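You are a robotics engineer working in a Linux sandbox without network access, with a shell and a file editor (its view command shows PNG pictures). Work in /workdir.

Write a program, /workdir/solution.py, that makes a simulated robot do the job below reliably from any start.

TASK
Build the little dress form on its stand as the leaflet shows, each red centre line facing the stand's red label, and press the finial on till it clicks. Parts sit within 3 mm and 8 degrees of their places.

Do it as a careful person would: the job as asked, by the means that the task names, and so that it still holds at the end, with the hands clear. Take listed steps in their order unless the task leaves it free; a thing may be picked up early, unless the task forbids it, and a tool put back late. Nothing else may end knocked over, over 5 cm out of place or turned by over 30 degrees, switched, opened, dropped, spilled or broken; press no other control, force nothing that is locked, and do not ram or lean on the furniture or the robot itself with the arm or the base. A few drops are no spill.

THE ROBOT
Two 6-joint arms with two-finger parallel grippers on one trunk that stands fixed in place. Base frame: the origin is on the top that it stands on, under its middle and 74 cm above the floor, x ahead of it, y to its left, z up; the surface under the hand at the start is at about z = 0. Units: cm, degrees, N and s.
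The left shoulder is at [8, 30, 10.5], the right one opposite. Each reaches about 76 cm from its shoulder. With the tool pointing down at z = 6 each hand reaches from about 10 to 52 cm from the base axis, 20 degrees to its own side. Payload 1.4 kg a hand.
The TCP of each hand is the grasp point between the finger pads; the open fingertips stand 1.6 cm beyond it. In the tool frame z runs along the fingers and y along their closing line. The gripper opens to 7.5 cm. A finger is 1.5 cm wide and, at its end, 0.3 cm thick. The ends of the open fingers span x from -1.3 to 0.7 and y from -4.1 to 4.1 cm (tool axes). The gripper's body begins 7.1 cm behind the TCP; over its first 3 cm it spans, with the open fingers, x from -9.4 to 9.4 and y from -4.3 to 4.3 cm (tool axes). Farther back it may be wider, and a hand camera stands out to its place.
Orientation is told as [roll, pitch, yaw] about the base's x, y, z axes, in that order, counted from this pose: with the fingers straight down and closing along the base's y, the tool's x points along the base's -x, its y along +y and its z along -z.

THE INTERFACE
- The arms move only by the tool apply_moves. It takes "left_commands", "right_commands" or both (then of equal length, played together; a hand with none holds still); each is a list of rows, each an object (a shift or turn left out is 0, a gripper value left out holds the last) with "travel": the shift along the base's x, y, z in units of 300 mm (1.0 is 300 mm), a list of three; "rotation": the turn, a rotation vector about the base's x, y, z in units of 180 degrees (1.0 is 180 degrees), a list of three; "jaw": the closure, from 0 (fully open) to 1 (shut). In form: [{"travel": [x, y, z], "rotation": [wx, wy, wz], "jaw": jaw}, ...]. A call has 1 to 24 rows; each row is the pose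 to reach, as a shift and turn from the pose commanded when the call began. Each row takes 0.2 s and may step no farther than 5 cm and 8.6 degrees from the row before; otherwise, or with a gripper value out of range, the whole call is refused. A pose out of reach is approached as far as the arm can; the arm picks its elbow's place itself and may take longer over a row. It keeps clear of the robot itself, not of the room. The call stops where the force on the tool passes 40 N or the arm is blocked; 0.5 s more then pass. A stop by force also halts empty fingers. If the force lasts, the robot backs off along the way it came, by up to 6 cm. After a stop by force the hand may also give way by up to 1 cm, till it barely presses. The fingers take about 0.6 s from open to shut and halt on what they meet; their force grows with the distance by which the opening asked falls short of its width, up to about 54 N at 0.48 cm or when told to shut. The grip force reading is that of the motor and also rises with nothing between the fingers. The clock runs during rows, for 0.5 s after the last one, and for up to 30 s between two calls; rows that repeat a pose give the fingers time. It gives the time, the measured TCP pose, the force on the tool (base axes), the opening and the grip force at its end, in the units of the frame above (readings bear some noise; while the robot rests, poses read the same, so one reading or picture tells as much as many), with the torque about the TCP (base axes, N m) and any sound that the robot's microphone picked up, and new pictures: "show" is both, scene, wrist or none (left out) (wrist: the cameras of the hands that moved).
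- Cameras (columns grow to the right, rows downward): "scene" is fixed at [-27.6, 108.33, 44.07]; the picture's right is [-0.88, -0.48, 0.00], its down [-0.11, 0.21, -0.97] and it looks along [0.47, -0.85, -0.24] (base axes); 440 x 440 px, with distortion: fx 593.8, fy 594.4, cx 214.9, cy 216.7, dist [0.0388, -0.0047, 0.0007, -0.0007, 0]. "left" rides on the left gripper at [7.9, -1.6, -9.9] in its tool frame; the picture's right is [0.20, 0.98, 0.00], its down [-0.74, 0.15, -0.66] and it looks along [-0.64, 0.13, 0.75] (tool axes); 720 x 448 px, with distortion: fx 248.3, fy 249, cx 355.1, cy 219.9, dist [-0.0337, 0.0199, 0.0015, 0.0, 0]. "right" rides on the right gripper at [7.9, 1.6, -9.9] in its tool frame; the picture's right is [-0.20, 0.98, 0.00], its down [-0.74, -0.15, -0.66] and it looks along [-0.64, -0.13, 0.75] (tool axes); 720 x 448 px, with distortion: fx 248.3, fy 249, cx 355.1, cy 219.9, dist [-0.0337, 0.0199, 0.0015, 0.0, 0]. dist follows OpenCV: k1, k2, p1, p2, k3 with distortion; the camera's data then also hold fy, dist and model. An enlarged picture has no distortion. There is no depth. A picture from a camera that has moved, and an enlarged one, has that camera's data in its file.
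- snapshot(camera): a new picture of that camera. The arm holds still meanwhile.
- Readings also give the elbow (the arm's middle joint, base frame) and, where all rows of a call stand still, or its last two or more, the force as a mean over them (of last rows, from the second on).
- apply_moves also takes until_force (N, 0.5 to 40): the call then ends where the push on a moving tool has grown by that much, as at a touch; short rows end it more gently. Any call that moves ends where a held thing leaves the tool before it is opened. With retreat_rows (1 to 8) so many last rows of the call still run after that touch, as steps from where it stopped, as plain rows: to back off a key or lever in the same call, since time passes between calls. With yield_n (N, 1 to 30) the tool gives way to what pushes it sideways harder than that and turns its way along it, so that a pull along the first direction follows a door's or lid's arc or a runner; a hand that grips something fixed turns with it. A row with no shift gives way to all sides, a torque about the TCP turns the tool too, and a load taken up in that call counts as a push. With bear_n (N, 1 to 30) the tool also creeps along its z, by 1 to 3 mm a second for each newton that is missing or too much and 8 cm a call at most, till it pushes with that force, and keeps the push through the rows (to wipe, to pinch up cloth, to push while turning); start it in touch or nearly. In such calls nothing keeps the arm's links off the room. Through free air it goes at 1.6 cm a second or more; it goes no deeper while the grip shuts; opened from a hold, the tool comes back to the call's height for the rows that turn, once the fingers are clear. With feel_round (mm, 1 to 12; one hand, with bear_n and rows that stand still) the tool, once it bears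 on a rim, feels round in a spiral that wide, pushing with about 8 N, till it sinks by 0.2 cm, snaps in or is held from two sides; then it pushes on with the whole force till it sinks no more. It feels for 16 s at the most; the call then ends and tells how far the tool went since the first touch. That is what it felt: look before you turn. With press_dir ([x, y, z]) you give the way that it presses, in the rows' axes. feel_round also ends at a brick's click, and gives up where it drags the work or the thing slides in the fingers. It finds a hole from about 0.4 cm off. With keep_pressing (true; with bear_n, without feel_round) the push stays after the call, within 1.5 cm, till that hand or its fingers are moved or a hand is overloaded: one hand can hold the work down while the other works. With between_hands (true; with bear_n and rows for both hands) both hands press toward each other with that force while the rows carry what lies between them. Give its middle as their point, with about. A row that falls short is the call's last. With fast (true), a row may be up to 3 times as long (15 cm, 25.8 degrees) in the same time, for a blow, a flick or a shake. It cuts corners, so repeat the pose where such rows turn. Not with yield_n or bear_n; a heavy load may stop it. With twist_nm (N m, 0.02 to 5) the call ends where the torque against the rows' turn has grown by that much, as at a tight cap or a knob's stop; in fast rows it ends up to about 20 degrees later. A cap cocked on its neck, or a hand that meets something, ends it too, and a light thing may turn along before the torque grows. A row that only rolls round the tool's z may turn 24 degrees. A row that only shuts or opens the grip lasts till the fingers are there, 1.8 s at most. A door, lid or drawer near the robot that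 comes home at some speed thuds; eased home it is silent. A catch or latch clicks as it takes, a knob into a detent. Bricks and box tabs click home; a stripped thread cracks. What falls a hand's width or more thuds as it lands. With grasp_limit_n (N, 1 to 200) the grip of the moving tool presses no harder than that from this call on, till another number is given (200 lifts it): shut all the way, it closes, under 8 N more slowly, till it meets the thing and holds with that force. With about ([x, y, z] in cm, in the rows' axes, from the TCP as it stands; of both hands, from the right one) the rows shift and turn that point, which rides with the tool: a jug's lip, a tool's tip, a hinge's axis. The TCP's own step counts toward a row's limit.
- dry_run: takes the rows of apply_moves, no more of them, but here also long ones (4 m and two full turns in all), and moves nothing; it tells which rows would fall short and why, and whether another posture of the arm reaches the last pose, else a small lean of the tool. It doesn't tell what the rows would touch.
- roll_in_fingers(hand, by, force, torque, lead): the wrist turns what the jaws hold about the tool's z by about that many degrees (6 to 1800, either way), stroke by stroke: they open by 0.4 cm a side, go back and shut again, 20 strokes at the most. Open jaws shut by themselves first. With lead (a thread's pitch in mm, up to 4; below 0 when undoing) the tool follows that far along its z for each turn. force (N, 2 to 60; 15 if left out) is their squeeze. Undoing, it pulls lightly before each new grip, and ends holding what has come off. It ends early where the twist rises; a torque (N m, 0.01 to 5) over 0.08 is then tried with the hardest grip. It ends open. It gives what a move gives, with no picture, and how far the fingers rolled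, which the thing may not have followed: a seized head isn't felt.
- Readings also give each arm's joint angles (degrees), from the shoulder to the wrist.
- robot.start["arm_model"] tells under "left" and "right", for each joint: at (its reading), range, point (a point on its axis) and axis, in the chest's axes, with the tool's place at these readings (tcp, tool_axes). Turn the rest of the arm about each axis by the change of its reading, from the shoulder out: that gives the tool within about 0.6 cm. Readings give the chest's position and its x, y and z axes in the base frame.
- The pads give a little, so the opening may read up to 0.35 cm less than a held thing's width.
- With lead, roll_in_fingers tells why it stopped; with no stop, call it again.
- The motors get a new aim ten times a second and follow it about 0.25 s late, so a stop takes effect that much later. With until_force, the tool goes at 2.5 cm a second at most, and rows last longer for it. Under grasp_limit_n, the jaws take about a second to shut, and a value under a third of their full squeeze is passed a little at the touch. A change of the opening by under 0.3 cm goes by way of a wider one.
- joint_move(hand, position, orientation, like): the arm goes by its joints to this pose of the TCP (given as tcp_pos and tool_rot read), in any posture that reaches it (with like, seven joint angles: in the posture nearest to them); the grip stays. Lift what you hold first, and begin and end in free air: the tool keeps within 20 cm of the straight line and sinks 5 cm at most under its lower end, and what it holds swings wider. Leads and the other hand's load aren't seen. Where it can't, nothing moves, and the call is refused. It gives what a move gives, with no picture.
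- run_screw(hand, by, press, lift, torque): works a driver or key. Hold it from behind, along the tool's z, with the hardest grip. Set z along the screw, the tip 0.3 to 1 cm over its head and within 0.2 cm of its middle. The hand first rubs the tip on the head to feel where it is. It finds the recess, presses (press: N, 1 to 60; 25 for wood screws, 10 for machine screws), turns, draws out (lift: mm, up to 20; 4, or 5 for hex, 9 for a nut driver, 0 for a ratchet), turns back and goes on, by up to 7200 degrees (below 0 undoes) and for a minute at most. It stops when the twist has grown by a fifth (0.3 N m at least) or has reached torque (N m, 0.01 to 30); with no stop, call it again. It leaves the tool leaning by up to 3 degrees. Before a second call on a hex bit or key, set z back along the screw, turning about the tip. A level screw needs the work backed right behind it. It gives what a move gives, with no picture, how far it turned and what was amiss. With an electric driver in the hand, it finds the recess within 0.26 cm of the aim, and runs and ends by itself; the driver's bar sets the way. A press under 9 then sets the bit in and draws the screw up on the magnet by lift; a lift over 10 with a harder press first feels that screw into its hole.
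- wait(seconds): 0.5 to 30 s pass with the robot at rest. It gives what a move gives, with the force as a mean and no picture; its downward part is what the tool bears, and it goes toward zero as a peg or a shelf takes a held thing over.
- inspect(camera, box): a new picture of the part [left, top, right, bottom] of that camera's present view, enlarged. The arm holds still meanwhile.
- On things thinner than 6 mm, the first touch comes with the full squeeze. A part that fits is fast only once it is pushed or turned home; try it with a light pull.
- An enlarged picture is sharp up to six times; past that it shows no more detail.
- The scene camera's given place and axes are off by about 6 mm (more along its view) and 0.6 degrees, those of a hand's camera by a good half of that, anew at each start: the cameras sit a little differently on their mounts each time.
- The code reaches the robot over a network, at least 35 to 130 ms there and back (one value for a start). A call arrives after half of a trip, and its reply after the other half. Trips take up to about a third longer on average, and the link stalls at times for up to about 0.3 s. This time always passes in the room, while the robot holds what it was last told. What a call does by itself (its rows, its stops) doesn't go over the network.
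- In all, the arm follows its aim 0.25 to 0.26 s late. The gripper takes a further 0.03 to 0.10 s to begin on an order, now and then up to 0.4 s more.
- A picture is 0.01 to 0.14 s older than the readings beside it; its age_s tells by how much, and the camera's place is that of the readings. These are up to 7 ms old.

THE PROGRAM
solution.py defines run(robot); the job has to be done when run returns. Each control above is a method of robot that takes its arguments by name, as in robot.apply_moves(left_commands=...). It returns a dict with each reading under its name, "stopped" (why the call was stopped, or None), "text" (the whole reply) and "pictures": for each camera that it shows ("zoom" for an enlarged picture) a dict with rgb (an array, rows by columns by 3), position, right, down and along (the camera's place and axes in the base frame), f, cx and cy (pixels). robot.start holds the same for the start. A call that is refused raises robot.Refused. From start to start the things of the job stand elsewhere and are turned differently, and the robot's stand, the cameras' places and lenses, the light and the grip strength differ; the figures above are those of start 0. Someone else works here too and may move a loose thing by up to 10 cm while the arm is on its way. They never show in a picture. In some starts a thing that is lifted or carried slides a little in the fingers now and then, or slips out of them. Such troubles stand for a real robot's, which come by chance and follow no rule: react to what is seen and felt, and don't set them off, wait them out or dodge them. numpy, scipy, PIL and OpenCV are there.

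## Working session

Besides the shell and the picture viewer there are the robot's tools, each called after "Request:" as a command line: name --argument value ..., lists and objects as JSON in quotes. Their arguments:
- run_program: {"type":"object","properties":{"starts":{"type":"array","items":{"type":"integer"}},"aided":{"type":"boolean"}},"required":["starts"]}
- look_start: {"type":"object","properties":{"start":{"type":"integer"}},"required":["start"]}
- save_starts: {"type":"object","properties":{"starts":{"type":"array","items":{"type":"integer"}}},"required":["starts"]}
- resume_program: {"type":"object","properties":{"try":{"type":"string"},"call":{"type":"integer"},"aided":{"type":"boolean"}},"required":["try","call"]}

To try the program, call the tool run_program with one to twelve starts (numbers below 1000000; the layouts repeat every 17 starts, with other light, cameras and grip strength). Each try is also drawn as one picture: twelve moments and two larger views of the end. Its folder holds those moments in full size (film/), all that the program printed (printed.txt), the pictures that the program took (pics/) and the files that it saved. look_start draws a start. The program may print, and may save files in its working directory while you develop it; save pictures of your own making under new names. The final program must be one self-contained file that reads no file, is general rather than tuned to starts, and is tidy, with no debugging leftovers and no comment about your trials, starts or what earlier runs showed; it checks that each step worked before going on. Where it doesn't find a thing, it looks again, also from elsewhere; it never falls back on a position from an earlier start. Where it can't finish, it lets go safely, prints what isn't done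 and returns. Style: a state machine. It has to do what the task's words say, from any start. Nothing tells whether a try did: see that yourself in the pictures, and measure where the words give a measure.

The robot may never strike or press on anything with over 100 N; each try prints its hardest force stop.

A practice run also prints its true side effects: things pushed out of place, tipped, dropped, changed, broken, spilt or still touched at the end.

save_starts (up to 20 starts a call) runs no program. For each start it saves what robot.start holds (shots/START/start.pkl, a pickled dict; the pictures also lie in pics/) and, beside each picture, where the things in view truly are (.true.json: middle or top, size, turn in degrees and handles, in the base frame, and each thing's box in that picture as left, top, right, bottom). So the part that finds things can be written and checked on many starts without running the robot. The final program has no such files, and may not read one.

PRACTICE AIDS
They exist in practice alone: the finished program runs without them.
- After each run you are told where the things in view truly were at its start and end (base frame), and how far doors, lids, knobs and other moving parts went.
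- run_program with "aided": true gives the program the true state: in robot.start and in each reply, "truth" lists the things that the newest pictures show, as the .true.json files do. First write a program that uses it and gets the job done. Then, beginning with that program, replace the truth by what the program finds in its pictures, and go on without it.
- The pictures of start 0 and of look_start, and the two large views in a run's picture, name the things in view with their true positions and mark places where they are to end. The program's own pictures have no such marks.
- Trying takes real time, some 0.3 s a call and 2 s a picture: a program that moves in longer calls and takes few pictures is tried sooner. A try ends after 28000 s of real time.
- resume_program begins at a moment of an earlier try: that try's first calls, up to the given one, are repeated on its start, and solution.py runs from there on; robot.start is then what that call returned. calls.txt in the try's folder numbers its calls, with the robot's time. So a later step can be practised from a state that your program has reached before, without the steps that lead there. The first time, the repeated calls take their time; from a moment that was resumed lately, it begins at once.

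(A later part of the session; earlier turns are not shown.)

```bash
cd /workdir && wc -l src/*.py && cat /tmp/p.py && cat src/h_plan.py
```

```text
   235 src/a_geom.py
   204 src/b_view.py
   212 src/c_shape.py
    85 src/d_parts.py
   171 src/e_fit.py
   198 src/f_room.py
   252 src/g_rig.py
   264 src/h_plan.py
    86 src/i_scout.py
   217 src/j_find.py
   206 src/k_eyes.py
   466 src/l_job.py
  2596 total
from ed import sub
sub('h','''FORM_ZONE = 14.5
''','''FORM_ZONE = 14.5

# Where they may take a part that lies, to move it or stand it up: points between the pads, closing lines, the width at most.
ACROSS, ALONG = [rz(turn) @ EY for turn in ROUND], [EZ, -EZ]
LYING_HOLDS = {
    'pole': [(np.outer((1.5, 4.6, 8.4), EZ), [EX, -EX, EY, -EY], 1.0)],
    'arm': [(np.outer((1.4, 3.4, 5.2), EZ), ACROSS, 3.2)],
    'neck': [([(0, 0, 1.6)], ACROSS, 3.4), (np.array(ACROSS[::3]) + 1.2 * EZ, ALONG, 2.5)],
    'finial': [([(0, 0, 2.05)], ACROSS, 2.4)],
    'hip': [([(0, 0, 6.4)], [EX, -EX], 2.4), ([(0, 1.45, 3), (0, -1.45, 3), (2.4, 0, 3), (-2.4, 0, 3)], ALONG, 5.7)],
    'waist': [([(0, 0, 4.0)], [EX, -EX], 2.4), ([(0, 1.45, 2), (0, -1.45, 2), (2.4, 0, 2), (-2.4, 0, 2)], ALONG, 3.3)],
    'bust': [([(0, 0, 8.0)], [EX, -EX], 1.4), ([(5.1, 0, 4.6), (-5.1, 0, 4.6)], ALONG, 1.2)],
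    'cage': [([(0, 0, 2.6)], [EX, -EX, EY, -EY], 5.5), ([(0, 2, 1.5), (0, -2, 1.5)], ALONG, 3.0)],
}

# How far a part may lean when it is let go, and still rock back onto its foot.
SAFE_LEAN = {'neck': 24, 'finial': 14, 'hip': 20, 'waist': 24, 'bust': 12, 'cage': 24}
''')
sub('h','''def opening_for(width):''','''def lying_grips(part):
    """Grips from above for a part as it lies, told like the others."""
    back, floor, found = inverse(part.pose), carry(part.pose, part.shape.skin)[:, 2].min(), []
    for points, lines, most_width in LYING_HOLDS.get(part.kind, ()):
        for point, line in itertools.product(carry(part.pose, points), lines @ part.pose[:3, :3].T):
            for tilt in range(-40, 49, 8) if abs(line[2]) < 0.46 else ():
                R = rz(np.degrees(np.arctan2(-line[0], line[1]))) @ rx(np.degrees(np.arcsin(line[2]))) @ aim(0, tilt)
                T = pose(point - 1.15 * R[:, 2], R)
                too_low = floor + 0.15 - carry(T, PAD)[:, 2].min() + abs(line[2]) * (most_width / 2 + 1.4)
                grip = back @ lifted(T, max(0, too_low))
                width, middle = width_in(part.shape, grip)
                if too_low < 0.3 and 0.8 < width < most_width:
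                    found.append((grip @ pose(middle * EY), width, abs(tilt) / 40 + 2 * abs(line[2]) + 3 * max(0, too_low)))
    return found


def opening_for(width):''')

# ---------------------------------------------------------------- the leaflet's steps

SQUARE, ROUND = range(0, 360, 90), range(0, 360, 15)


class Joint:
    """How a part sits on another: its seat there, the height over the seat at which it enters, and its mouth."""

    def __init__(self, base, seat, entry, mouth=(0, 0, 0), turns=(0,)):
        self.base, self.seat, self.entry = base, seat, entry
        self.mouth, self.turns = np.array(mouth, float), turns
        self.hover = entry + 1.8 + (mouth[2] if mouth[0] == 0 else 0)

    def seats(self, base):
        return [base @ self.seat @ pose(R=rz(turn)) for turn in self.turns]

    def nearest_turn(self, base, at):
        turn = yaw_of(inverse(base @ self.seat) @ at)
        return turn if self.turns is ROUND else min(self.turns, key=lambda option: abs(wrap(option - turn)))

    def nearest_seat(self, base, at):
        return base @ self.seat @ pose(R=rz(self.nearest_turn(base, at)))

    def facing_front(self, base, at):
        """The same pose of a symmetric part, told with its front towards the front of the form."""
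        return at @ pose(R=rz(-self.nearest_turn(base, at)))

    def offset(self, base, at):
        """How far the mouth is off sideways and over its seat, and by what angle the part is off."""
        seat = self.nearest_seat(base, at)
        miss = carry(inverse(seat) @ at, self.mouth) - self.mouth
        return np.hypot(*miss[:2]), miss[2], apart(at, seat)[1]


STEPS = {
    'pole': Joint('stand', pose([0, 0, 1.39]), 2.56, turns=SQUARE),
    'cage': Joint('pole', pose([0, 0, 4.6]), 2.76, (0, 0, 2.26), (0, 180)),
    'hip': Joint('pole', pose([0, 0, 7.58]), 2.03),
    'waist': Joint('hip', pose([0, 0, 5.63]), 1.18),
    'bust': Joint('waist', pose([0, 0, 3.22]), 1.18),
    'first arm': Joint('bust', pose([6.37, 0, -0.63]), 1.17, (-1.7, 0, 4.63)),
    'second arm': Joint('bust', pose([-6.37, 0, -0.63], rz(180)), 1.17, (-1.7, 0, 4.63)),
    'neck': Joint('bust', pose([0, 0, 7.25]), 1.18),
    'plate': Joint('neck', pose([0, 0, 2.41]), 1.47, turns=ROUND),
    'finial': Joint('neck', pose([0, 0, 3.21]), 0.67, turns=ROUND),
}


def kind_of(name):
    return name.split()[-1]


# ---------------------------------------------------------------- choosing grips and viewpoints

# Where the fingers may take a part: from which height up to which, and the headings in the part's frame.
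HOLDS = {
    'pole': (7.2, 9.5, SQUARE), 'cage': (1.5, 2.95, (0, 180)), 'hip': (5.74, 6.78, SQUARE), 'waist': (3.35, 4.39, SQUARE),
    'bust': (7.38, 8.4, SQUARE), 'arm': (3.2, 5.4, (0, 155, 167, 180, 193, 205)), 'neck': (0.9, 2.4, ROUND),
    'plate': (0.1, 0.8, ROUND), 'finial': (1.2, 2.6, ROUND),
}
AWKWARD_HEADINGS = {'arm': ROUND, 'cage': [end + turn for end in (0, 180) for turn in (-36, -24, -12, 0, 12, 24, 36)]}
PAD = np.array([(x, 0, z) for z in np.arange(1.6, -3, -0.1) for x in np.arange(FINGER_FRONT, -0.56 - 0.9 * (1.6 - z), -0.115)])
FORM_ZONE = 14.5


def width_in(shape, grip):
    """The width of what lies between the pads, and its middle along the closing line."""
    x, y, z = carry(inverse(grip), shape.skin).T
    across = y[(x < FINGER_FRONT + 0.1) & (z < 1.6) & (x > -0.65 - 0.9 * (1.6 - z))]
    return (np.ptp(across), (across.max() + across.min()) / 2) if len(across) else (0.0, 0.0)


@functools.cache
def grips(kind, awkward):
    """Tool poses in the part's frame that hold it, with the part's width there and what speaks against each."""
    low, high, headings = HOLDS[kind]
    reach = 0.45 if kind == 'arm' or awkward and kind == 'pole' else 0.7 if awkward and kind != 'cage' else np.inf
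    found = []
    for heading in AWKWARD_HEADINGS.get(kind, headings) if awkward else headings:
        for tilt in range(-45, 91, 5) if awkward else range(-10, 61, 5):
            touch = PAD @ aim(0, tilt).T
            lowest = touch[:, 2].min()
            ahead = touch[touch[:, 2] < lowest + high - low, 0]
            at = pose(rz(heading) @ [-max(ahead.mean(), ahead.max() - reach), 0, low - lowest], aim(heading, tilt))
            askew = (kind in AWKWARD_HEADINGS) * min(3, (wrap(2 * heading) / (70 if awkward and kind == 'arm' else 30)) ** 2)
            for T in [at] + [at @ pose(R=rz(180))] * (tilt > 60):
                width, middle = width_in(SHAPES[kind], T)
                if width < FULL_GAP - 0.7:
                    found.append((T @ pose(middle * EY), width, abs(tilt - 10) / 40 + askew))
    return [np.array(column) for column in zip(*found)]


def opening_for(width):
    return min(FULL_GAP, width + (2.2 if width < 4 else 1.3))


def is_lying(at):
    return lean_of(at) > 25


def rise_over(kind, at):
    """How far the hand goes up over a part that rests at that pose."""
    skin = SHAPES[kind].skin
    return max(3.5, np.ptp(skin @ at[2, :3]) + 1.2 if is_lying(at) else skin[:, 2].max() - HOLDS[kind][0] + 1.7)


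def strain(arm, poses):
    """A rough cost of working at each of the poses; infinite where they are out of reach."""
    q = joints_for(arm.hand, poses) - arm.model.errors[:6]
    spare = joint_room(q)
    cost = np.maximum(0, 12 - spare) / 6 + np.maximum(0, 50 - q[..., 2]) / 20 + np.abs(q[..., 4] - 90) / 90
    return np.where(spare > 2, cost, np.inf)


def crowding(arm, poses, tower):
    """A rough cost of working close to the mast or to the half-built form, or of reaching past them."""
    foot = TURRET[:2] * [1, SIDE[arm.hand]]
    tip, camera, knuckle = ((poses @ point)[..., :2] for point in ([0, 0, 0, 1], [9, 0, -11, 1], [-HAND_OFFSET, 0, -HAND, 1]))
    points = np.stack([tip, camera] + [foot + (knuckle - foot) * t for t in (0.55, 0.7, 0.85, 1, 1.1)])
    to_mast, to_tower = (np.linalg.norm(points - place, axis=-1).min(0) for place in (0, tower[:2]))
    return np.maximum(0, 12 - to_mast) / 3 + np.maximum(0, 15 - to_tower) * np.clip((tower[2] - 7) / 30, 0, 0.5)


def is_grounded(poses):
    """Whether fingertips or camera would be under the table, or the fingers would close up and down."""
    corners = np.array([[0, 0, 1.6, 1], [10, 0, -8.5, 1], [-9.8, 0, -6.2, 1]])
    return ((poses[..., 2, :] @ corners.T).min(-1) < 0) | (np.abs(poses[..., 2, 1]) > 0.37)


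class Leg:
    """One pick and place."""

    def __init__(self, arm, grip, width, goal, final):
        self.arm, self.grip, self.width, self.goal, self.final = arm, grip, width, goal, final


class Planner:
    def __init__(self, rig):
        self.rig, self.room = rig, rig.room
        self.parked = {hand: Posture(hand, joints_for(hand, parked(hand)), FULL_GAP) for hand in HANDS}
        self.shunned = []

    def is_clear(self, arm, T, gap, margin=WORK_MARGIN, other=None, **details):
        """Whether the arm reaches a pose with room to spare; the other arm is taken as parked unless it is given."""
        other = other or self.parked[OTHER[arm.hand]]
        return arm.can_reach(T) and self.room.clearance(arm.hand, joints_for(arm.hand, T), gap, other=other, **details) > margin

    def can_handle(self, arm, part, T, width, rise):
        """Whether the hand, open or shut on the part, can go straight up and down over the pose."""
        return (all(self.is_clear(arm, lifted(T, h), opening_for(width), ignore=[part]) for h in (0, rise / 2, rise))
                and all(self.is_clear(arm, lifted(T, h), width, 0.1 + 0.1 * h, ignore=[part]) for h in (0, 0.9, 1.8)))

    def shun(self, arm, T):
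        """Has later plans avoid working at that pose."""
        self.shunned.append((arm, T))

    def next_leg(self, part, joint, seats, detour, keep_off):
        """The best way to a seat, or at the extra cost of a detour, to a place on the board that leads there."""
        spots, tower = self.free_spots(part, keep_off), seats[0][:3, 3]
        turns = [rz(yaw) for yaw in range(0, 360, 20)]
        stops = [pose(spot, turn) for spot in spots for turn in (turns[:1] if part.kind == 'plate' else turns)]
        for choices in self.choices(part):
            leg = self.first_leg(part, choices, seats, joint.hover, stops, detour, tower)
            if leg:
                return leg
        if is_lying(part.pose):
            rests = np.concatenate([resting(self.room, part.kind, turn @ part.pose[:3, :3], spots) for turn in turns])
            leg = self.first_leg(part, choices, stops, rise_over(part.kind, np.eye(4)), rests, 0, tower)
            if leg:
                leg.final = False
        return leg

    def choices(self, part):
        """The sets of grips to try one after the other: the usual ones, then also the awkward ones; or the present hold."""
        usual, holder = grips(part.kind, False), self.rig.holder
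        if holder:
            extra = [inverse(holder.load.pose)[None], [holder.gap], [0]]
        else:
            extra = [column[~is_grounded(part.pose @ grips(part.kind, True)[0])] for column in grips(part.kind, True)]
        widened = [np.concatenate(pair) for pair in zip(usual, extra)]
        return [widened] if holder or is_lying(part.pose) else [usual, widened]

    def first_leg(self, part, choices, goals, hover, stops, detour, tower):
        """The first leg of the cheapest way to one of the goals, straight or by one of the stops."""
        (poses, widths, dislike), holder = choices, self.rig.holder
        arms, places, first_stop = list(self.rig.arms.values()), np.array([part.pose, *goals, *stops]), 1 + len(goals)
        rises = [hover if 0 < i < first_stop else rise_over(part.kind, at) for i, at in enumerate(places)]
        costs = np.zeros((len(places), 2, len(poses)), 'f4')
        for (i, at), (a, arm) in itertools.product(enumerate(places), enumerate(arms)):
            work = at @ poses
            effort = np.where(is_grounded(work), np.inf, np.maximum(strain(arm, work), strain(arm, lifted(work, rises[i]))))
            costs[i, a] = 2 * effort + dislike if i and at[2, 3] > 1 else effort + crowding(arm, work, tower) + dislike / 2
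            for T in (T for shunner, T in self.shunned if shunner is arm):
                costs[i, a] += 5 * ((np.abs(work - T)[:, :3] / [0.25, 0.25, 0.25, 2.5]).max((1, 2)) < 1)
        if holder:
            costs[0] = np.inf
            costs[0, arms.index(holder), -1] = 0

        @functools.cache
        def works(i, a, g):
            return i == 0 and holder or self.can_handle(arms[a], part, places[i] @ poses[g], widths[g], rises[i])

        def best(table):
            return np.unravel_index(table.argmin(), table.shape)

        for _ in range(1500):
            placing, resting_costs = costs[1:first_stop].min(0), costs[first_stop:]
            staged = np.r_[(resting_costs + costs[0]).min((1, 2)) + (resting_costs + placing).min((1, 2)), np.inf]
            direct = (costs[0] + placing).min() if detour > -np.inf else np.inf
            if min(direct, staged.min()) == np.inf:
                break
            stop = 0 if direct < np.inf and direct - detour <= staged.min() else first_stop + staged.argmin()
            last = best(costs[stop] + placing)
            visits = [(1 + costs[(slice(1, first_stop), *last)].argmin(), *last), (stop, *last)]
            if stop:
                visits += [(i, *best(costs[0] + costs[stop])) for i in (stop, 0)]
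            blocked = next((visit for visit in visits[::-1] if not works(*visit)), None)
            if blocked is None:
                goal, a, g = visits[-2]
                return Leg(arms[a], poses[g], widths[g], places[goal], not stop)
            costs[blocked] = np.inf
        return None

    def free_spots(self, part, keep_off):
        """Places on the board with room round them, well away from the given ones."""
        spots = carry(self.room.board, [(x, y, BOARD_TOP) for x in np.arange(-14, 13, 5.0) for y in np.arange(-30, 31, 5.0)])
        spots = spots[cdist(spots[:, :2], np.array(keep_off)[:, :2]).min(1) > FORM_ZONE + 1]
        reach = part.shape.radius if is_lying(part.pose) else np.linalg.norm(part.shape.skin[:, :2], axis=1).max()
        points = np.concatenate([carry(thing.pose, thing.shape.skin[::4]) for thing in self.room.things if thing is not part])
        room = np.minimum(cdist(spots[:, :2], points[:, :2]).min(1), self.room.inside_board(spots) + 3) - reach
        return spots[room >= np.clip(np.sort(room)[-15], 1.5, 4.5)]

    @staticmethod
    def views_of(arm, target, distances, tilts=(5, 20, 35, 50, 65), angles=(28, 12)):
        """Tool poses from which the camera has the target in the free part of its picture."""
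        turns = np.array([aim(heading, tilt) for heading in range(-180, 180, 15) for tilt in tilts])
        poses = []
        for distance, angle in itertools.product(distances, np.radians(angles)):
            seen = carry(arm.model.eye, distance * np.array([0, -np.sin(angle), np.cos(angle)]))
            T = np.tile(np.eye(4), (len(turns), 1, 1))
            T[:, :3, :3], T[:, :3, 3] = turns, target - turns @ seen
            poses.append(T)
        return np.concatenate(poses)

    def viewpoints(self, arm, points, works, subjects):
        """Poses from which the arm sees the points well, across the view of the other, which works at the given poses."""
        target, holder = points.mean(0), arm.other
        poses = self.views_of(arm, target, (19, 22, 26, 31, 38))
        rays = (poses @ arm.model.eye)[:, :3, 3] - target
        cost = strain(arm, poses) / 2 + np.linalg.norm(rays, axis=1) / 10
        cost += np.abs(np.degrees(np.arcsin(unit(rays)[:, 2])) - 15) / 25
        cost += np.maximum(0, np.nan_to_num(joints_for(arm.hand, poses)[:, 0]) - 55) / 20
        cost += 4 * (unit(rays[:, :2]) @ unit((carry(works[0], holder.model.eye[:3, 3]) - target)[:2])) ** 2
        screens = [thing for thing in self.room.things if thing not in subjects] + [holder.screen(False).moved(works[0])]
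        others, found = [holder.posture(T) for T in works], []
        for i in np.argsort(cost)[:600]:
            if np.isinf(cost[i]) or sum(total < cost[i] for total, _ in found) >= 6:
                break
            if all(self.is_clear(arm, poses[i], arm.gap, margin, other, above=OVER_PARTS - 1)
                   for other, margin in zip(others, (TRAVEL_MARGIN + 0.4, 1.0, 1.0))):
                shot = Shot(arm.anchor.lens, poses[i] @ arm.model.eye, None, screens=[arm.screen(True).moved(poses[i])])
                found.append((cost[i] + 8 * (1 - shot.sees(points, screens).mean()), i))
        return [poses[i] for _, i in sorted(found)[:6]]
```

```bash
cd /workdir && cat src/l_job.py
```

```text
# ---------------------------------------------------------------- the job

MOST_SETBACKS = 14
MOST_LEGS = 70

# How far a part may be measured off sideways, in height and in angle: at the right height its joint centres it.
SEATED = np.array([0.45, 0.27, 15.0])


class State(enum.Enum):
    SURVEY = enum.auto()
    SEARCH = enum.auto()
    CHOOSE = enum.auto()
    FETCH = enum.auto()
    SET_DOWN = enum.auto()
    PRESENT = enum.auto()
    LINE_UP = enum.auto()
    ENTER = enum.auto()
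    SEAT = enum.auto()
    PRESS = enum.auto()
    RELEASE = enum.auto()
    CHECK = enum.auto()
    AUDIT = enum.auto()
    RECOVER = enum.auto()
    PUT_AWAY = enum.auto()
    LOWER = enum.auto()
    WITHDRAW = enum.auto()
    END = enum.auto()


# Once the job is over, a setback only leads on to the next way of getting clear.
WAY_OUT = {State.PUT_AWAY: State.LOWER, State.LOWER: State.WITHDRAW, State.WITHDRAW: State.END}


class Job:
    """The state machine: each state is the method of that name, which returns the next state."""

    def __init__(self, robot):
        self.rig = Rig(robot)
        self.room = self.rig.room
        self.planner = Planner(self.rig)
        self.eyes = Eyes(self.planner)
        self.parts = self.eyes.parts
        self.built = {}
        self.name = self.leg = self.seated = self.held = self.trouble = None
        self.setbacks = collections.Counter()
        self.legs = self.attempts = 0
        self.clicked = False

    def run(self, state=State.SURVEY):
        while state is not State.END:
            log('STATE', state, self)
            try:
                state = getattr(self, state.name.lower())()
            except (Trouble, self.rig.robot.Refused, ValueError, LookupError, cv2.error) as trouble:
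                log('TROUBLE', trouble)
                self.trouble = trouble
                self.setbacks[self.name] += 1
                hopeless = self.setbacks[self.name] > MOST_SETBACKS + 3
                state = WAY_OUT.get(state, State.END if self.room.board is None else State.PUT_AWAY if hopeless else State.RECOVER)
        self.report()

    def report(self):
        undone = [name for name in STEPS if name not in self.built]
        if undone:
            print(f"Not done: {', '.join(undone)} not in place ({self.trouble}).")
        elif not self.clicked:
            print('The form is built, but the finial was not heard to click.')
        else:
            print('The form is built and the finial has clicked.')

    @property
    def arm(self):
        return self.leg.arm

    @property
    def joint(self):
        return STEPS[self.name]

    @property
    def base(self):
        return self.parts[self.joint.base]

    def place_of(self, name):
        """The pose that a part has in the form, or will have."""
        if name == 'stand' or name in self.built:
            return self.parts[name].pose
        return self.place_of(STEPS[name].base) @ STEPS[name].seat

    def lose(self, *names):
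        for name in names:
            self.eyes.forget(name)
            self.built.pop(name, None)
        return State.SEARCH

    # ---- finding

    def survey(self):
        tools = self.eyes.survey(self.eyes.calibrate())
        if self.eyes.missing:
            self.eyes.search(self.room.board[:3, 3], 45, 3, tools)
        if all(name in self.parts for name in ('first arm', 'second arm')):
            arms = sorted((self.parts['first arm'], self.parts['second arm']), key=lambda part: part.pose[1, 3])
            self.parts['first arm'], self.parts['second arm'] = arms
        return State.CHOOSE

    def search(self):
        """Looks for what is missing, first round where it was, then all over the table."""
        self.setbacks[self.name] += 1
        missing = self.eyes.missing
        for name in missing:
            if name not in self.parts and name in self.eyes.last_seen:
                self.eyes.search(self.eyes.last_seen[name].middle, 15, 3)
        if self.eyes.missing:
            self.eyes.search(self.room.board[:3, 3], 50, 6)
        if 'stand' in missing and 'stand' in self.parts:
            for name, on_stand in self.built.items():
                self.parts[name].pose = self.parts['stand'].pose @ on_stand
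        if self.eyes.missing:
            self.setbacks[self.name] += 3
            raise Trouble(f"{', '.join(self.eyes.missing)} not found")
        return State.CHOOSE

    # ---- moving parts

    def plan(self, name, detour, keep_off=()):
        """Sets the next leg for a part; False if there is none."""
        joint, keep_off = STEPS[name], [self.parts[other].middle for other in ('stand', *keep_off)]
        leg = self.planner.next_leg(self.parts[name], joint, joint.seats(self.place_of(joint.base)), detour, keep_off)
        if leg:
            self.name, self.leg = name, leg
        log('   plan', name, detour, leg)
        return leg is not None

    def choose(self):
        """Decides which part goes where next: to its seat, to a better place on the board, or out of the way."""
        self.legs += 1
        if self.legs > MOST_LEGS or self.setbacks[self.name] > MOST_SETBACKS:
            return State.PUT_AWAY
        if self.eyes.missing:
            return State.SEARCH
        loose = [name for name in STEPS if name not in self.built]
        if not loose:
            return State.AUDIT
        if self.rig.holder:
            self.parts[self.name].pose = self.arm.carried().pose
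            if self.plan(self.name, 4 if self.name == loose[0] and self.attempts < 6 else -np.inf):
                return State.PRESENT if self.leg.final else State.SET_DOWN
            raise Trouble(f'there is no place for the {self.name}')

        def distance(name, *others):
            return min(np.linalg.norm((self.parts[name].middle - self.parts[other].middle)[:2]) for other in others)

        for name in loose[1:]:
            if name not in ('cage', 'hip', 'waist') and distance(name, 'stand') < FORM_ZONE and self.plan(name, -np.inf):
                return State.FETCH
        staged = self.name == loose[0] and self.leg and not self.leg.final
        if self.plan(loose[0], 99 if staged else 4):
            return State.FETCH
        self.setbacks[self.name] += 1
        for name in sorted(loose[1:], key=lambda other: distance(other, loose[0], 'stand')):
            if distance(name, loose[0], 'stand') < FORM_ZONE and self.plan(name, -np.inf, loose[:1]):
                return State.FETCH
        self.lose(loose[0])
        raise Trouble(f'there is no way to take the {loose[0]}')

    def go(self, T):
        """Takes the working arm to a pose, or has later plans avoid that pose."""
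        self.rig.park(self.arm.other)
        if not self.arm.travel(T):
            self.planner.shun(self.arm, self.leg.goal @ self.leg.grip if self.arm.load else self.parts[self.name].pose @ self.leg.grip)
            raise Trouble(f'there is no way for the {self.arm.hand} arm')
        self.rig.pause()
        return self.eyes.check_round(self.arm.snapshot())

    def fetch(self):
        arm, leg, part = self.arm, self.leg, self.parts[self.name]
        believed, rise = part.pose, rise_over(part.kind, part.pose)
        arm.open_to(opening_for(leg.width))
        gone = self.go(lifted(believed @ leg.grip, rise))
        error = None if gone else self.eyes.confirm(part, arm)
        if error is None:
            return self.lose(*gone or [self.name])
        if (np.array(apart(part.pose, believed)) > [0.6, 7]).any():
            return State.CHOOSE
        grip = error @ part.pose @ leg.grip
        arm.slide(lifted(grip, 1.2), 1.0, until_force=20)
        arm.settle(lifted(grip, 1.2), 0.1, until_force=20)
        arm.slide(grip, 0.6, until_force=20)
        arm.settle(grip, 0.06, until_force=20)
        log('   at', difference(arm.tool, grip)[3:], arm.force)
        if apart(arm.tool, grip)[0] < 0.35:
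            arm.open_to(0)
            log('   gap', arm.gap, leg.width)
            if -0.5 < arm.gap - leg.width < 0.35:
                self.room.things.remove(part)
                arm.load, self.attempts = part.moved(inverse(leg.grip)), 0
                arm.slide(lifted(arm.tool, rise), 1.0)
                return State.PRESENT if leg.final else State.SET_DOWN
            arm.open_to(opening_for(leg.width))
        arm.slide(lifted(arm.tool, rise), 1.0)
        self.planner.shun(arm, grip)
        raise Trouble(f'the fingers missed the {self.name}')

    def has_slid(self, rise):
        """Whether the part lies so differently in the fingers that the leg has to be planned anew."""
        grip = inverse(self.arm.load.pose)
        if self.leg.final:
            grip = inverse(self.leg.goal) @ self.joint.nearest_seat(self.base.pose, self.arm.carried().pose) @ grip
        distance, angle = apart(grip, self.leg.grip)
        log('   slid', '%.2f %.1f' % (distance, angle))
        return (distance > 0.3 or angle > 5) and (angle > 35 or not self.planner.can_handle(
            self.arm, None, self.leg.goal @ grip, self.leg.width, rise))

    def set_down(self):
        arm, leg, part = self.arm, self.leg, self.parts[self.name]
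        rise = rise_over(part.kind, leg.goal)
        gone = self.go(lifted(leg.goal @ inverse(arm.load.pose), rise))
        if gone:
            return self.lose(*gone)
        error = self.eyes.measure_load(arm, [arm.zoom(points_of(arm.carried()))])
        if self.has_slid(rise):
            return State.CHOOSE
        down = (np.eye(4) if error is None else error) @ leg.goal @ inverse(arm.load.pose)
        arm.slide(lifted(down, 0.9), 1.0, until_force=15)
        for _ in range(3):
            arm.slide(lifted(down, -0.1), 0.3, until_force=12)
            log('   down', difference(arm.tool, down)[3:], arm.force)
            if arm.tool[2, 3] < down[2, 3] + 0.08 or arm.force[2] > 4:
                break
        part.pose = shifted(leg.goal, (arm.tool - down)[:3, 3] * [1, 1, 0])
        self.let_go(rise)
        arm.snapshot()
        return State.CHOOSE if self.eyes.confirm(part, arm) is not None else self.lose(self.name)

    def let_go(self, rise):
        self.arm.load = None
        self.room.things.append(self.parts[self.name])
        self.arm.open_to(opening_for(self.leg.width))
        self.arm.slide(lifted(self.arm.tool, rise), 0.8)
        self.rig.pause()

    # ---- joining parts

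    def target(self, height):
        """The pose of the hand that has the part at this height over its seat."""
        return lifted(self.seated, height)

    def off(self):
        """Where the held part is by the readings, from its seat."""
        return (self.arm.tool - self.seated)[:3, 3]

    def zooms(self, part):
        near = points_of(self.base)
        near = near[np.linalg.norm(near - carry(part.pose, self.joint.mouth), axis=1) < 7 + self.joint.hover / 2]
        return [arm.zoom(np.r_[points_of(part), near]) for arm in (self.arm, self.arm.other)]

    def sight(self):
        """Finds the held part and its base with both cameras; tells the error of the arm's pose, or None."""
        self.rig.pause()
        shots = self.zooms(self.arm.carried())
        error = self.eyes.measure_load(self.arm, shots, self.base)
        if self.joint.base == 'pole':  # too thin to show its turn, which in its square socket is that of the stand
            self.base.pose = turned_like(self.base.pose, self.parts['stand'].pose)
        if error is not None:
            self.held = self.arm.load.moved(inverse(error) @ self.arm.carried().pose)
            log('   sight', np.round(self.joint.offset(self.base.pose, self.held.pose), 2), 'base %.2f' % support(self.base, shots, [*self.room.things, self.held])[0], self.arm.force)
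        return error, shots

    def take_aim(self):
        """Aims the free part anew at its seat; tells how far it is off sideways, in height and in angle."""
        error, shots = self.sight()
        if error is None:
            self.attempts += 3
            raise Trouble(f'the {self.name} does not show in the fingers')
        if support(self.base, shots, [*self.room.things, self.held])[0] < 0.3:
            self.attempts += 3
            self.lose('stand' if self.setbacks[self.name] < 6 else self.joint.base)
            raise Trouble(f'the {self.joint.base} has moved')
        if self.has_slid(self.joint.hover):
            raise Trouble(f'the {self.name} has slid in the fingers')
        self.leg.goal = self.joint.nearest_seat(self.base.pose, self.held.pose)
        self.leg.grip = inverse(self.arm.load.pose)
        self.seated = error @ self.leg.goal @ self.leg.grip
        return self.joint.offset(self.base.pose, self.held.pose)

    def gauge(self):
        """How high the entered part is over its seat. The base gives way to it, so the aim is kept but for its height."""
        resting_pose = self.base.pose
        if self.sight()[0] is not None:
            self.seated[2, 3] = self.arm.tool[2, 3] - self.joint.offset(self.base.pose, self.held.pose)[1]
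        self.base.pose = resting_pose
        return self.off()[2]

    def present(self):
        """Brings the part over its seat, and the other hand's camera to where it sees the joint."""
        arm, joint = self.arm, self.joint
        seated = self.leg.goal @ inverse(arm.load.pose)
        gone = self.go(lifted(seated, joint.hover))
        if gone:
            return self.lose(*gone)
        entering = arm.load.moved(lifted(self.leg.goal, joint.entry + 0.5))
        points = np.r_[points_of(entering, 7), points_of(self.base, 7)]
        points = points[np.linalg.norm(points - carry(entering.pose, joint.mouth), axis=1) < 5]
        works = [lifted(seated, height) for height in (joint.hover, 0, joint.hover + 2)]
        views = self.planner.viewpoints(arm.other, points, works, [self.parts[name] for name in ('stand', *self.built)])
        self.eyes.look_from(arm.other, views[self.attempts // 3:] + views)
        self.take_aim()
        return State.LINE_UP

    def line_up(self):
        """Brings the part's mouth right over the opening."""
        arm, entry = self.arm, self.joint.entry
        arm.slide(self.target(max(self.off()[2], entry + 0.8)), 0.4)
        arm.slide(self.target(entry + 0.8), 0.4, until_force=15)
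        for _ in range(3):
            for _ in range(3):
                arm.slide(self.target(entry + 0.35), 0.3, until_force=15)
                log('   settle', self.off(), arm.force)
                if np.hypot(*self.off()[:2]) < 0.05 or self.off()[2] > entry + 0.75:
                    break
            aside, _, angle = self.take_aim()
            if aside < 0.25 and angle < 4:
                break
        if aside > 0.06:
            arm.slide(self.target(entry + 0.25), 0.3, until_force=15)
        return State.ENTER

    def push(self, height, force):
        self.arm.slide(self.target(height), 0.12, until_force=force)
        log('   push %.2f' % height, self.off(), self.arm.force)

    def enter(self):
        """Lowers the part into the opening, with a light push if it sticks; after a miss it aims a little to one side."""
        entry, hanging = self.joint.entry, max(0, self.arm.force[2])
        self.seated = shifted(self.seated, rz(137 * self.attempts) @ EX * min(0.12, 0.04 * max(0, self.attempts - 1)))
        for _ in range(5):
            self.push(entry - 0.4, 12)
            if self.off()[2] < entry - 0.23 or self.arm.force[2] - hanging > (3 if self.joint.mouth[0] else 7):
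                break
        if self.gauge() < entry - 0.18:
            return State.PRESS if self.name == 'finial' else State.SEAT
        return self.back_off()

    def back_off(self):
        self.attempts += 1
        self.arm.slide(lifted(self.arm.tool, max(1.0, self.joint.entry + 1 - self.off()[2])), 0.3)
        if self.attempts % 3:
            self.take_aim()
            return State.LINE_UP
        raise Trouble(f'the {self.name} does not go in')

    def seat(self):
        """Pushes the part home. One that sticks well inside is let go to settle, as pulling it out would lift its base."""
        for height in (self.joint.entry / 3, 0.05):
            self.push(height, 12)
        for _ in range(3):
            self.push(-0.15, 20)
            if self.gauge() < 0.12 or self.arm.force[2] > 15:
                break
        return State.RELEASE if self.off()[2] < self.joint.entry - 0.5 else self.back_off()

    def press(self):
        """Presses the finial on until it clicks."""
        self.rig.heard = ''
        for height in (0.22, 0.05, *[-0.2] * 10):
            self.push(height, 20)
            self.clicked = any(sound in self.rig.heard for sound in ('snap', 'click'))
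            if self.clicked or self.arm.force[2] > 28:
                break
        return State.RELEASE if self.clicked or self.gauge() < 0.1 else self.back_off()

    def release(self):
        arm = self.arm
        self.parts[self.name].pose = self.joint.facing_front(self.base.pose, lifted(self.leg.goal, max(0, self.off()[2])))
        for _ in range(4):
            arm.slide(lifted(arm.tool, 0.1), 0.1)
            log('   eased', self.off(), arm.force)
            if arm.force[2] < 3:
                break
        self.let_go(self.joint.hover)
        return State.CHECK

    def offset_seen(self, name, shots):
        """How far the pictures have a part off its seat; None if they don't show it there."""
        part, joint = self.parts[name], STEPS[name]
        base = self.parts[joint.base]
        starts = [(part.pose, 0.5), (joint.nearest_seat(base.pose, part.pose), 0.8), (part.pose, 1.2)]
        if self.eyes.refit(part, shots, starts, lambda _, reach: spread(5 * reach, 0.4 * reach), base) <= PRESENT:
            return None
        log('   check', name, np.round(joint.offset(base.pose, part.pose), 2), part)
        return np.abs(joint.offset(base.pose, part.pose))

    def check(self):
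        """Looks whether the part sits in its place without the hand."""
        part = self.parts[self.name]
        offset = self.offset_seen(self.name, self.zooms(part))
        if offset is None:
            return self.lose(self.name)
        if (offset < SEATED).all() or self.name == 'finial' and self.clicked:
            part.pose = self.joint.facing_front(self.base.pose, part.pose)
            self.built[self.name] = inverse(self.parts['stand'].pose) @ part.pose
            return State.CHOOSE
        raise Trouble(f'the {self.name} does not sit in its place')

    # ---- ending

    def audit(self):
        """Looks once more at the form's arms, which hang free and could have been brushed by a later step."""
        for name in ('first arm', 'second arm'):
            points, bust = points_of(self.parts[name]), self.parts['bust']
            arm = self.rig.arms['left' if points[0, 1] > bust.middle[1] else 'right']
            self.rig.park(arm.other)
            if self.eyes.look_from(arm, self.planner.viewpoints(arm, points, [arm.other.tool], [self.parts[name]])):
                offset = self.offset_seen(name, [arm.zoom(np.r_[points, points_of(bust)])])
                if offset is None:
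                    return self.lose(name)
                if (offset > 2 * SEATED).any():
                    del self.built[name]
                    return State.CHOOSE
        return State.WITHDRAW

    def recover(self):
        """Gets clear after a setback, and takes stock of a part that has left the fingers."""
        if self.leg and self.arm.has_dropped():
            part = self.parts[self.name]
            part.pose, self.arm.load = self.arm.carried().pose, None
            near_seat = self.leg.final and apart(part.pose, self.leg.goal)[0] < self.joint.hover + 1
            self.arm.raise_by(3.0)
            if not near_seat:
                return self.lose(self.name)
            self.room.things.append(part)
            self.arm.open_to(opening_for(self.leg.width))
            self.rig.pause()
            return State.CHECK
        if self.leg and self.arm.load and self.leg.final:
            height = self.arm.carried().pose[2, 3] - self.leg.goal[2, 3]
            self.arm.raise_by(np.clip(self.joint.hover - height, 0, self.joint.hover))
        self.rig.pause()
        return State.CHOOSE

    def put_away(self):
        """Sets a part that is still held down on the board."""
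        if self.rig.holder and self.plan(self.name, -np.inf):
            self.set_down()
        return State.LOWER

    def lower(self):
        """Where a part is held even now, lowers it until it rests on something, and lets go."""
        arm = self.rig.holder
        if arm:
            height, arm.load = points_of(arm.carried())[:, 2].min(), None
            arm.slide(lifted(arm.tool, -height), 0.5, until_force=8)
            arm.open_to(opening_for(self.leg.width))
            arm.raise_by(5.0)
        return State.WITHDRAW

    def withdraw(self):
        for arm in self.rig.arms.values():
            self.rig.park(arm)
        return State.END


def run(robot):
    Job(robot).run()
```

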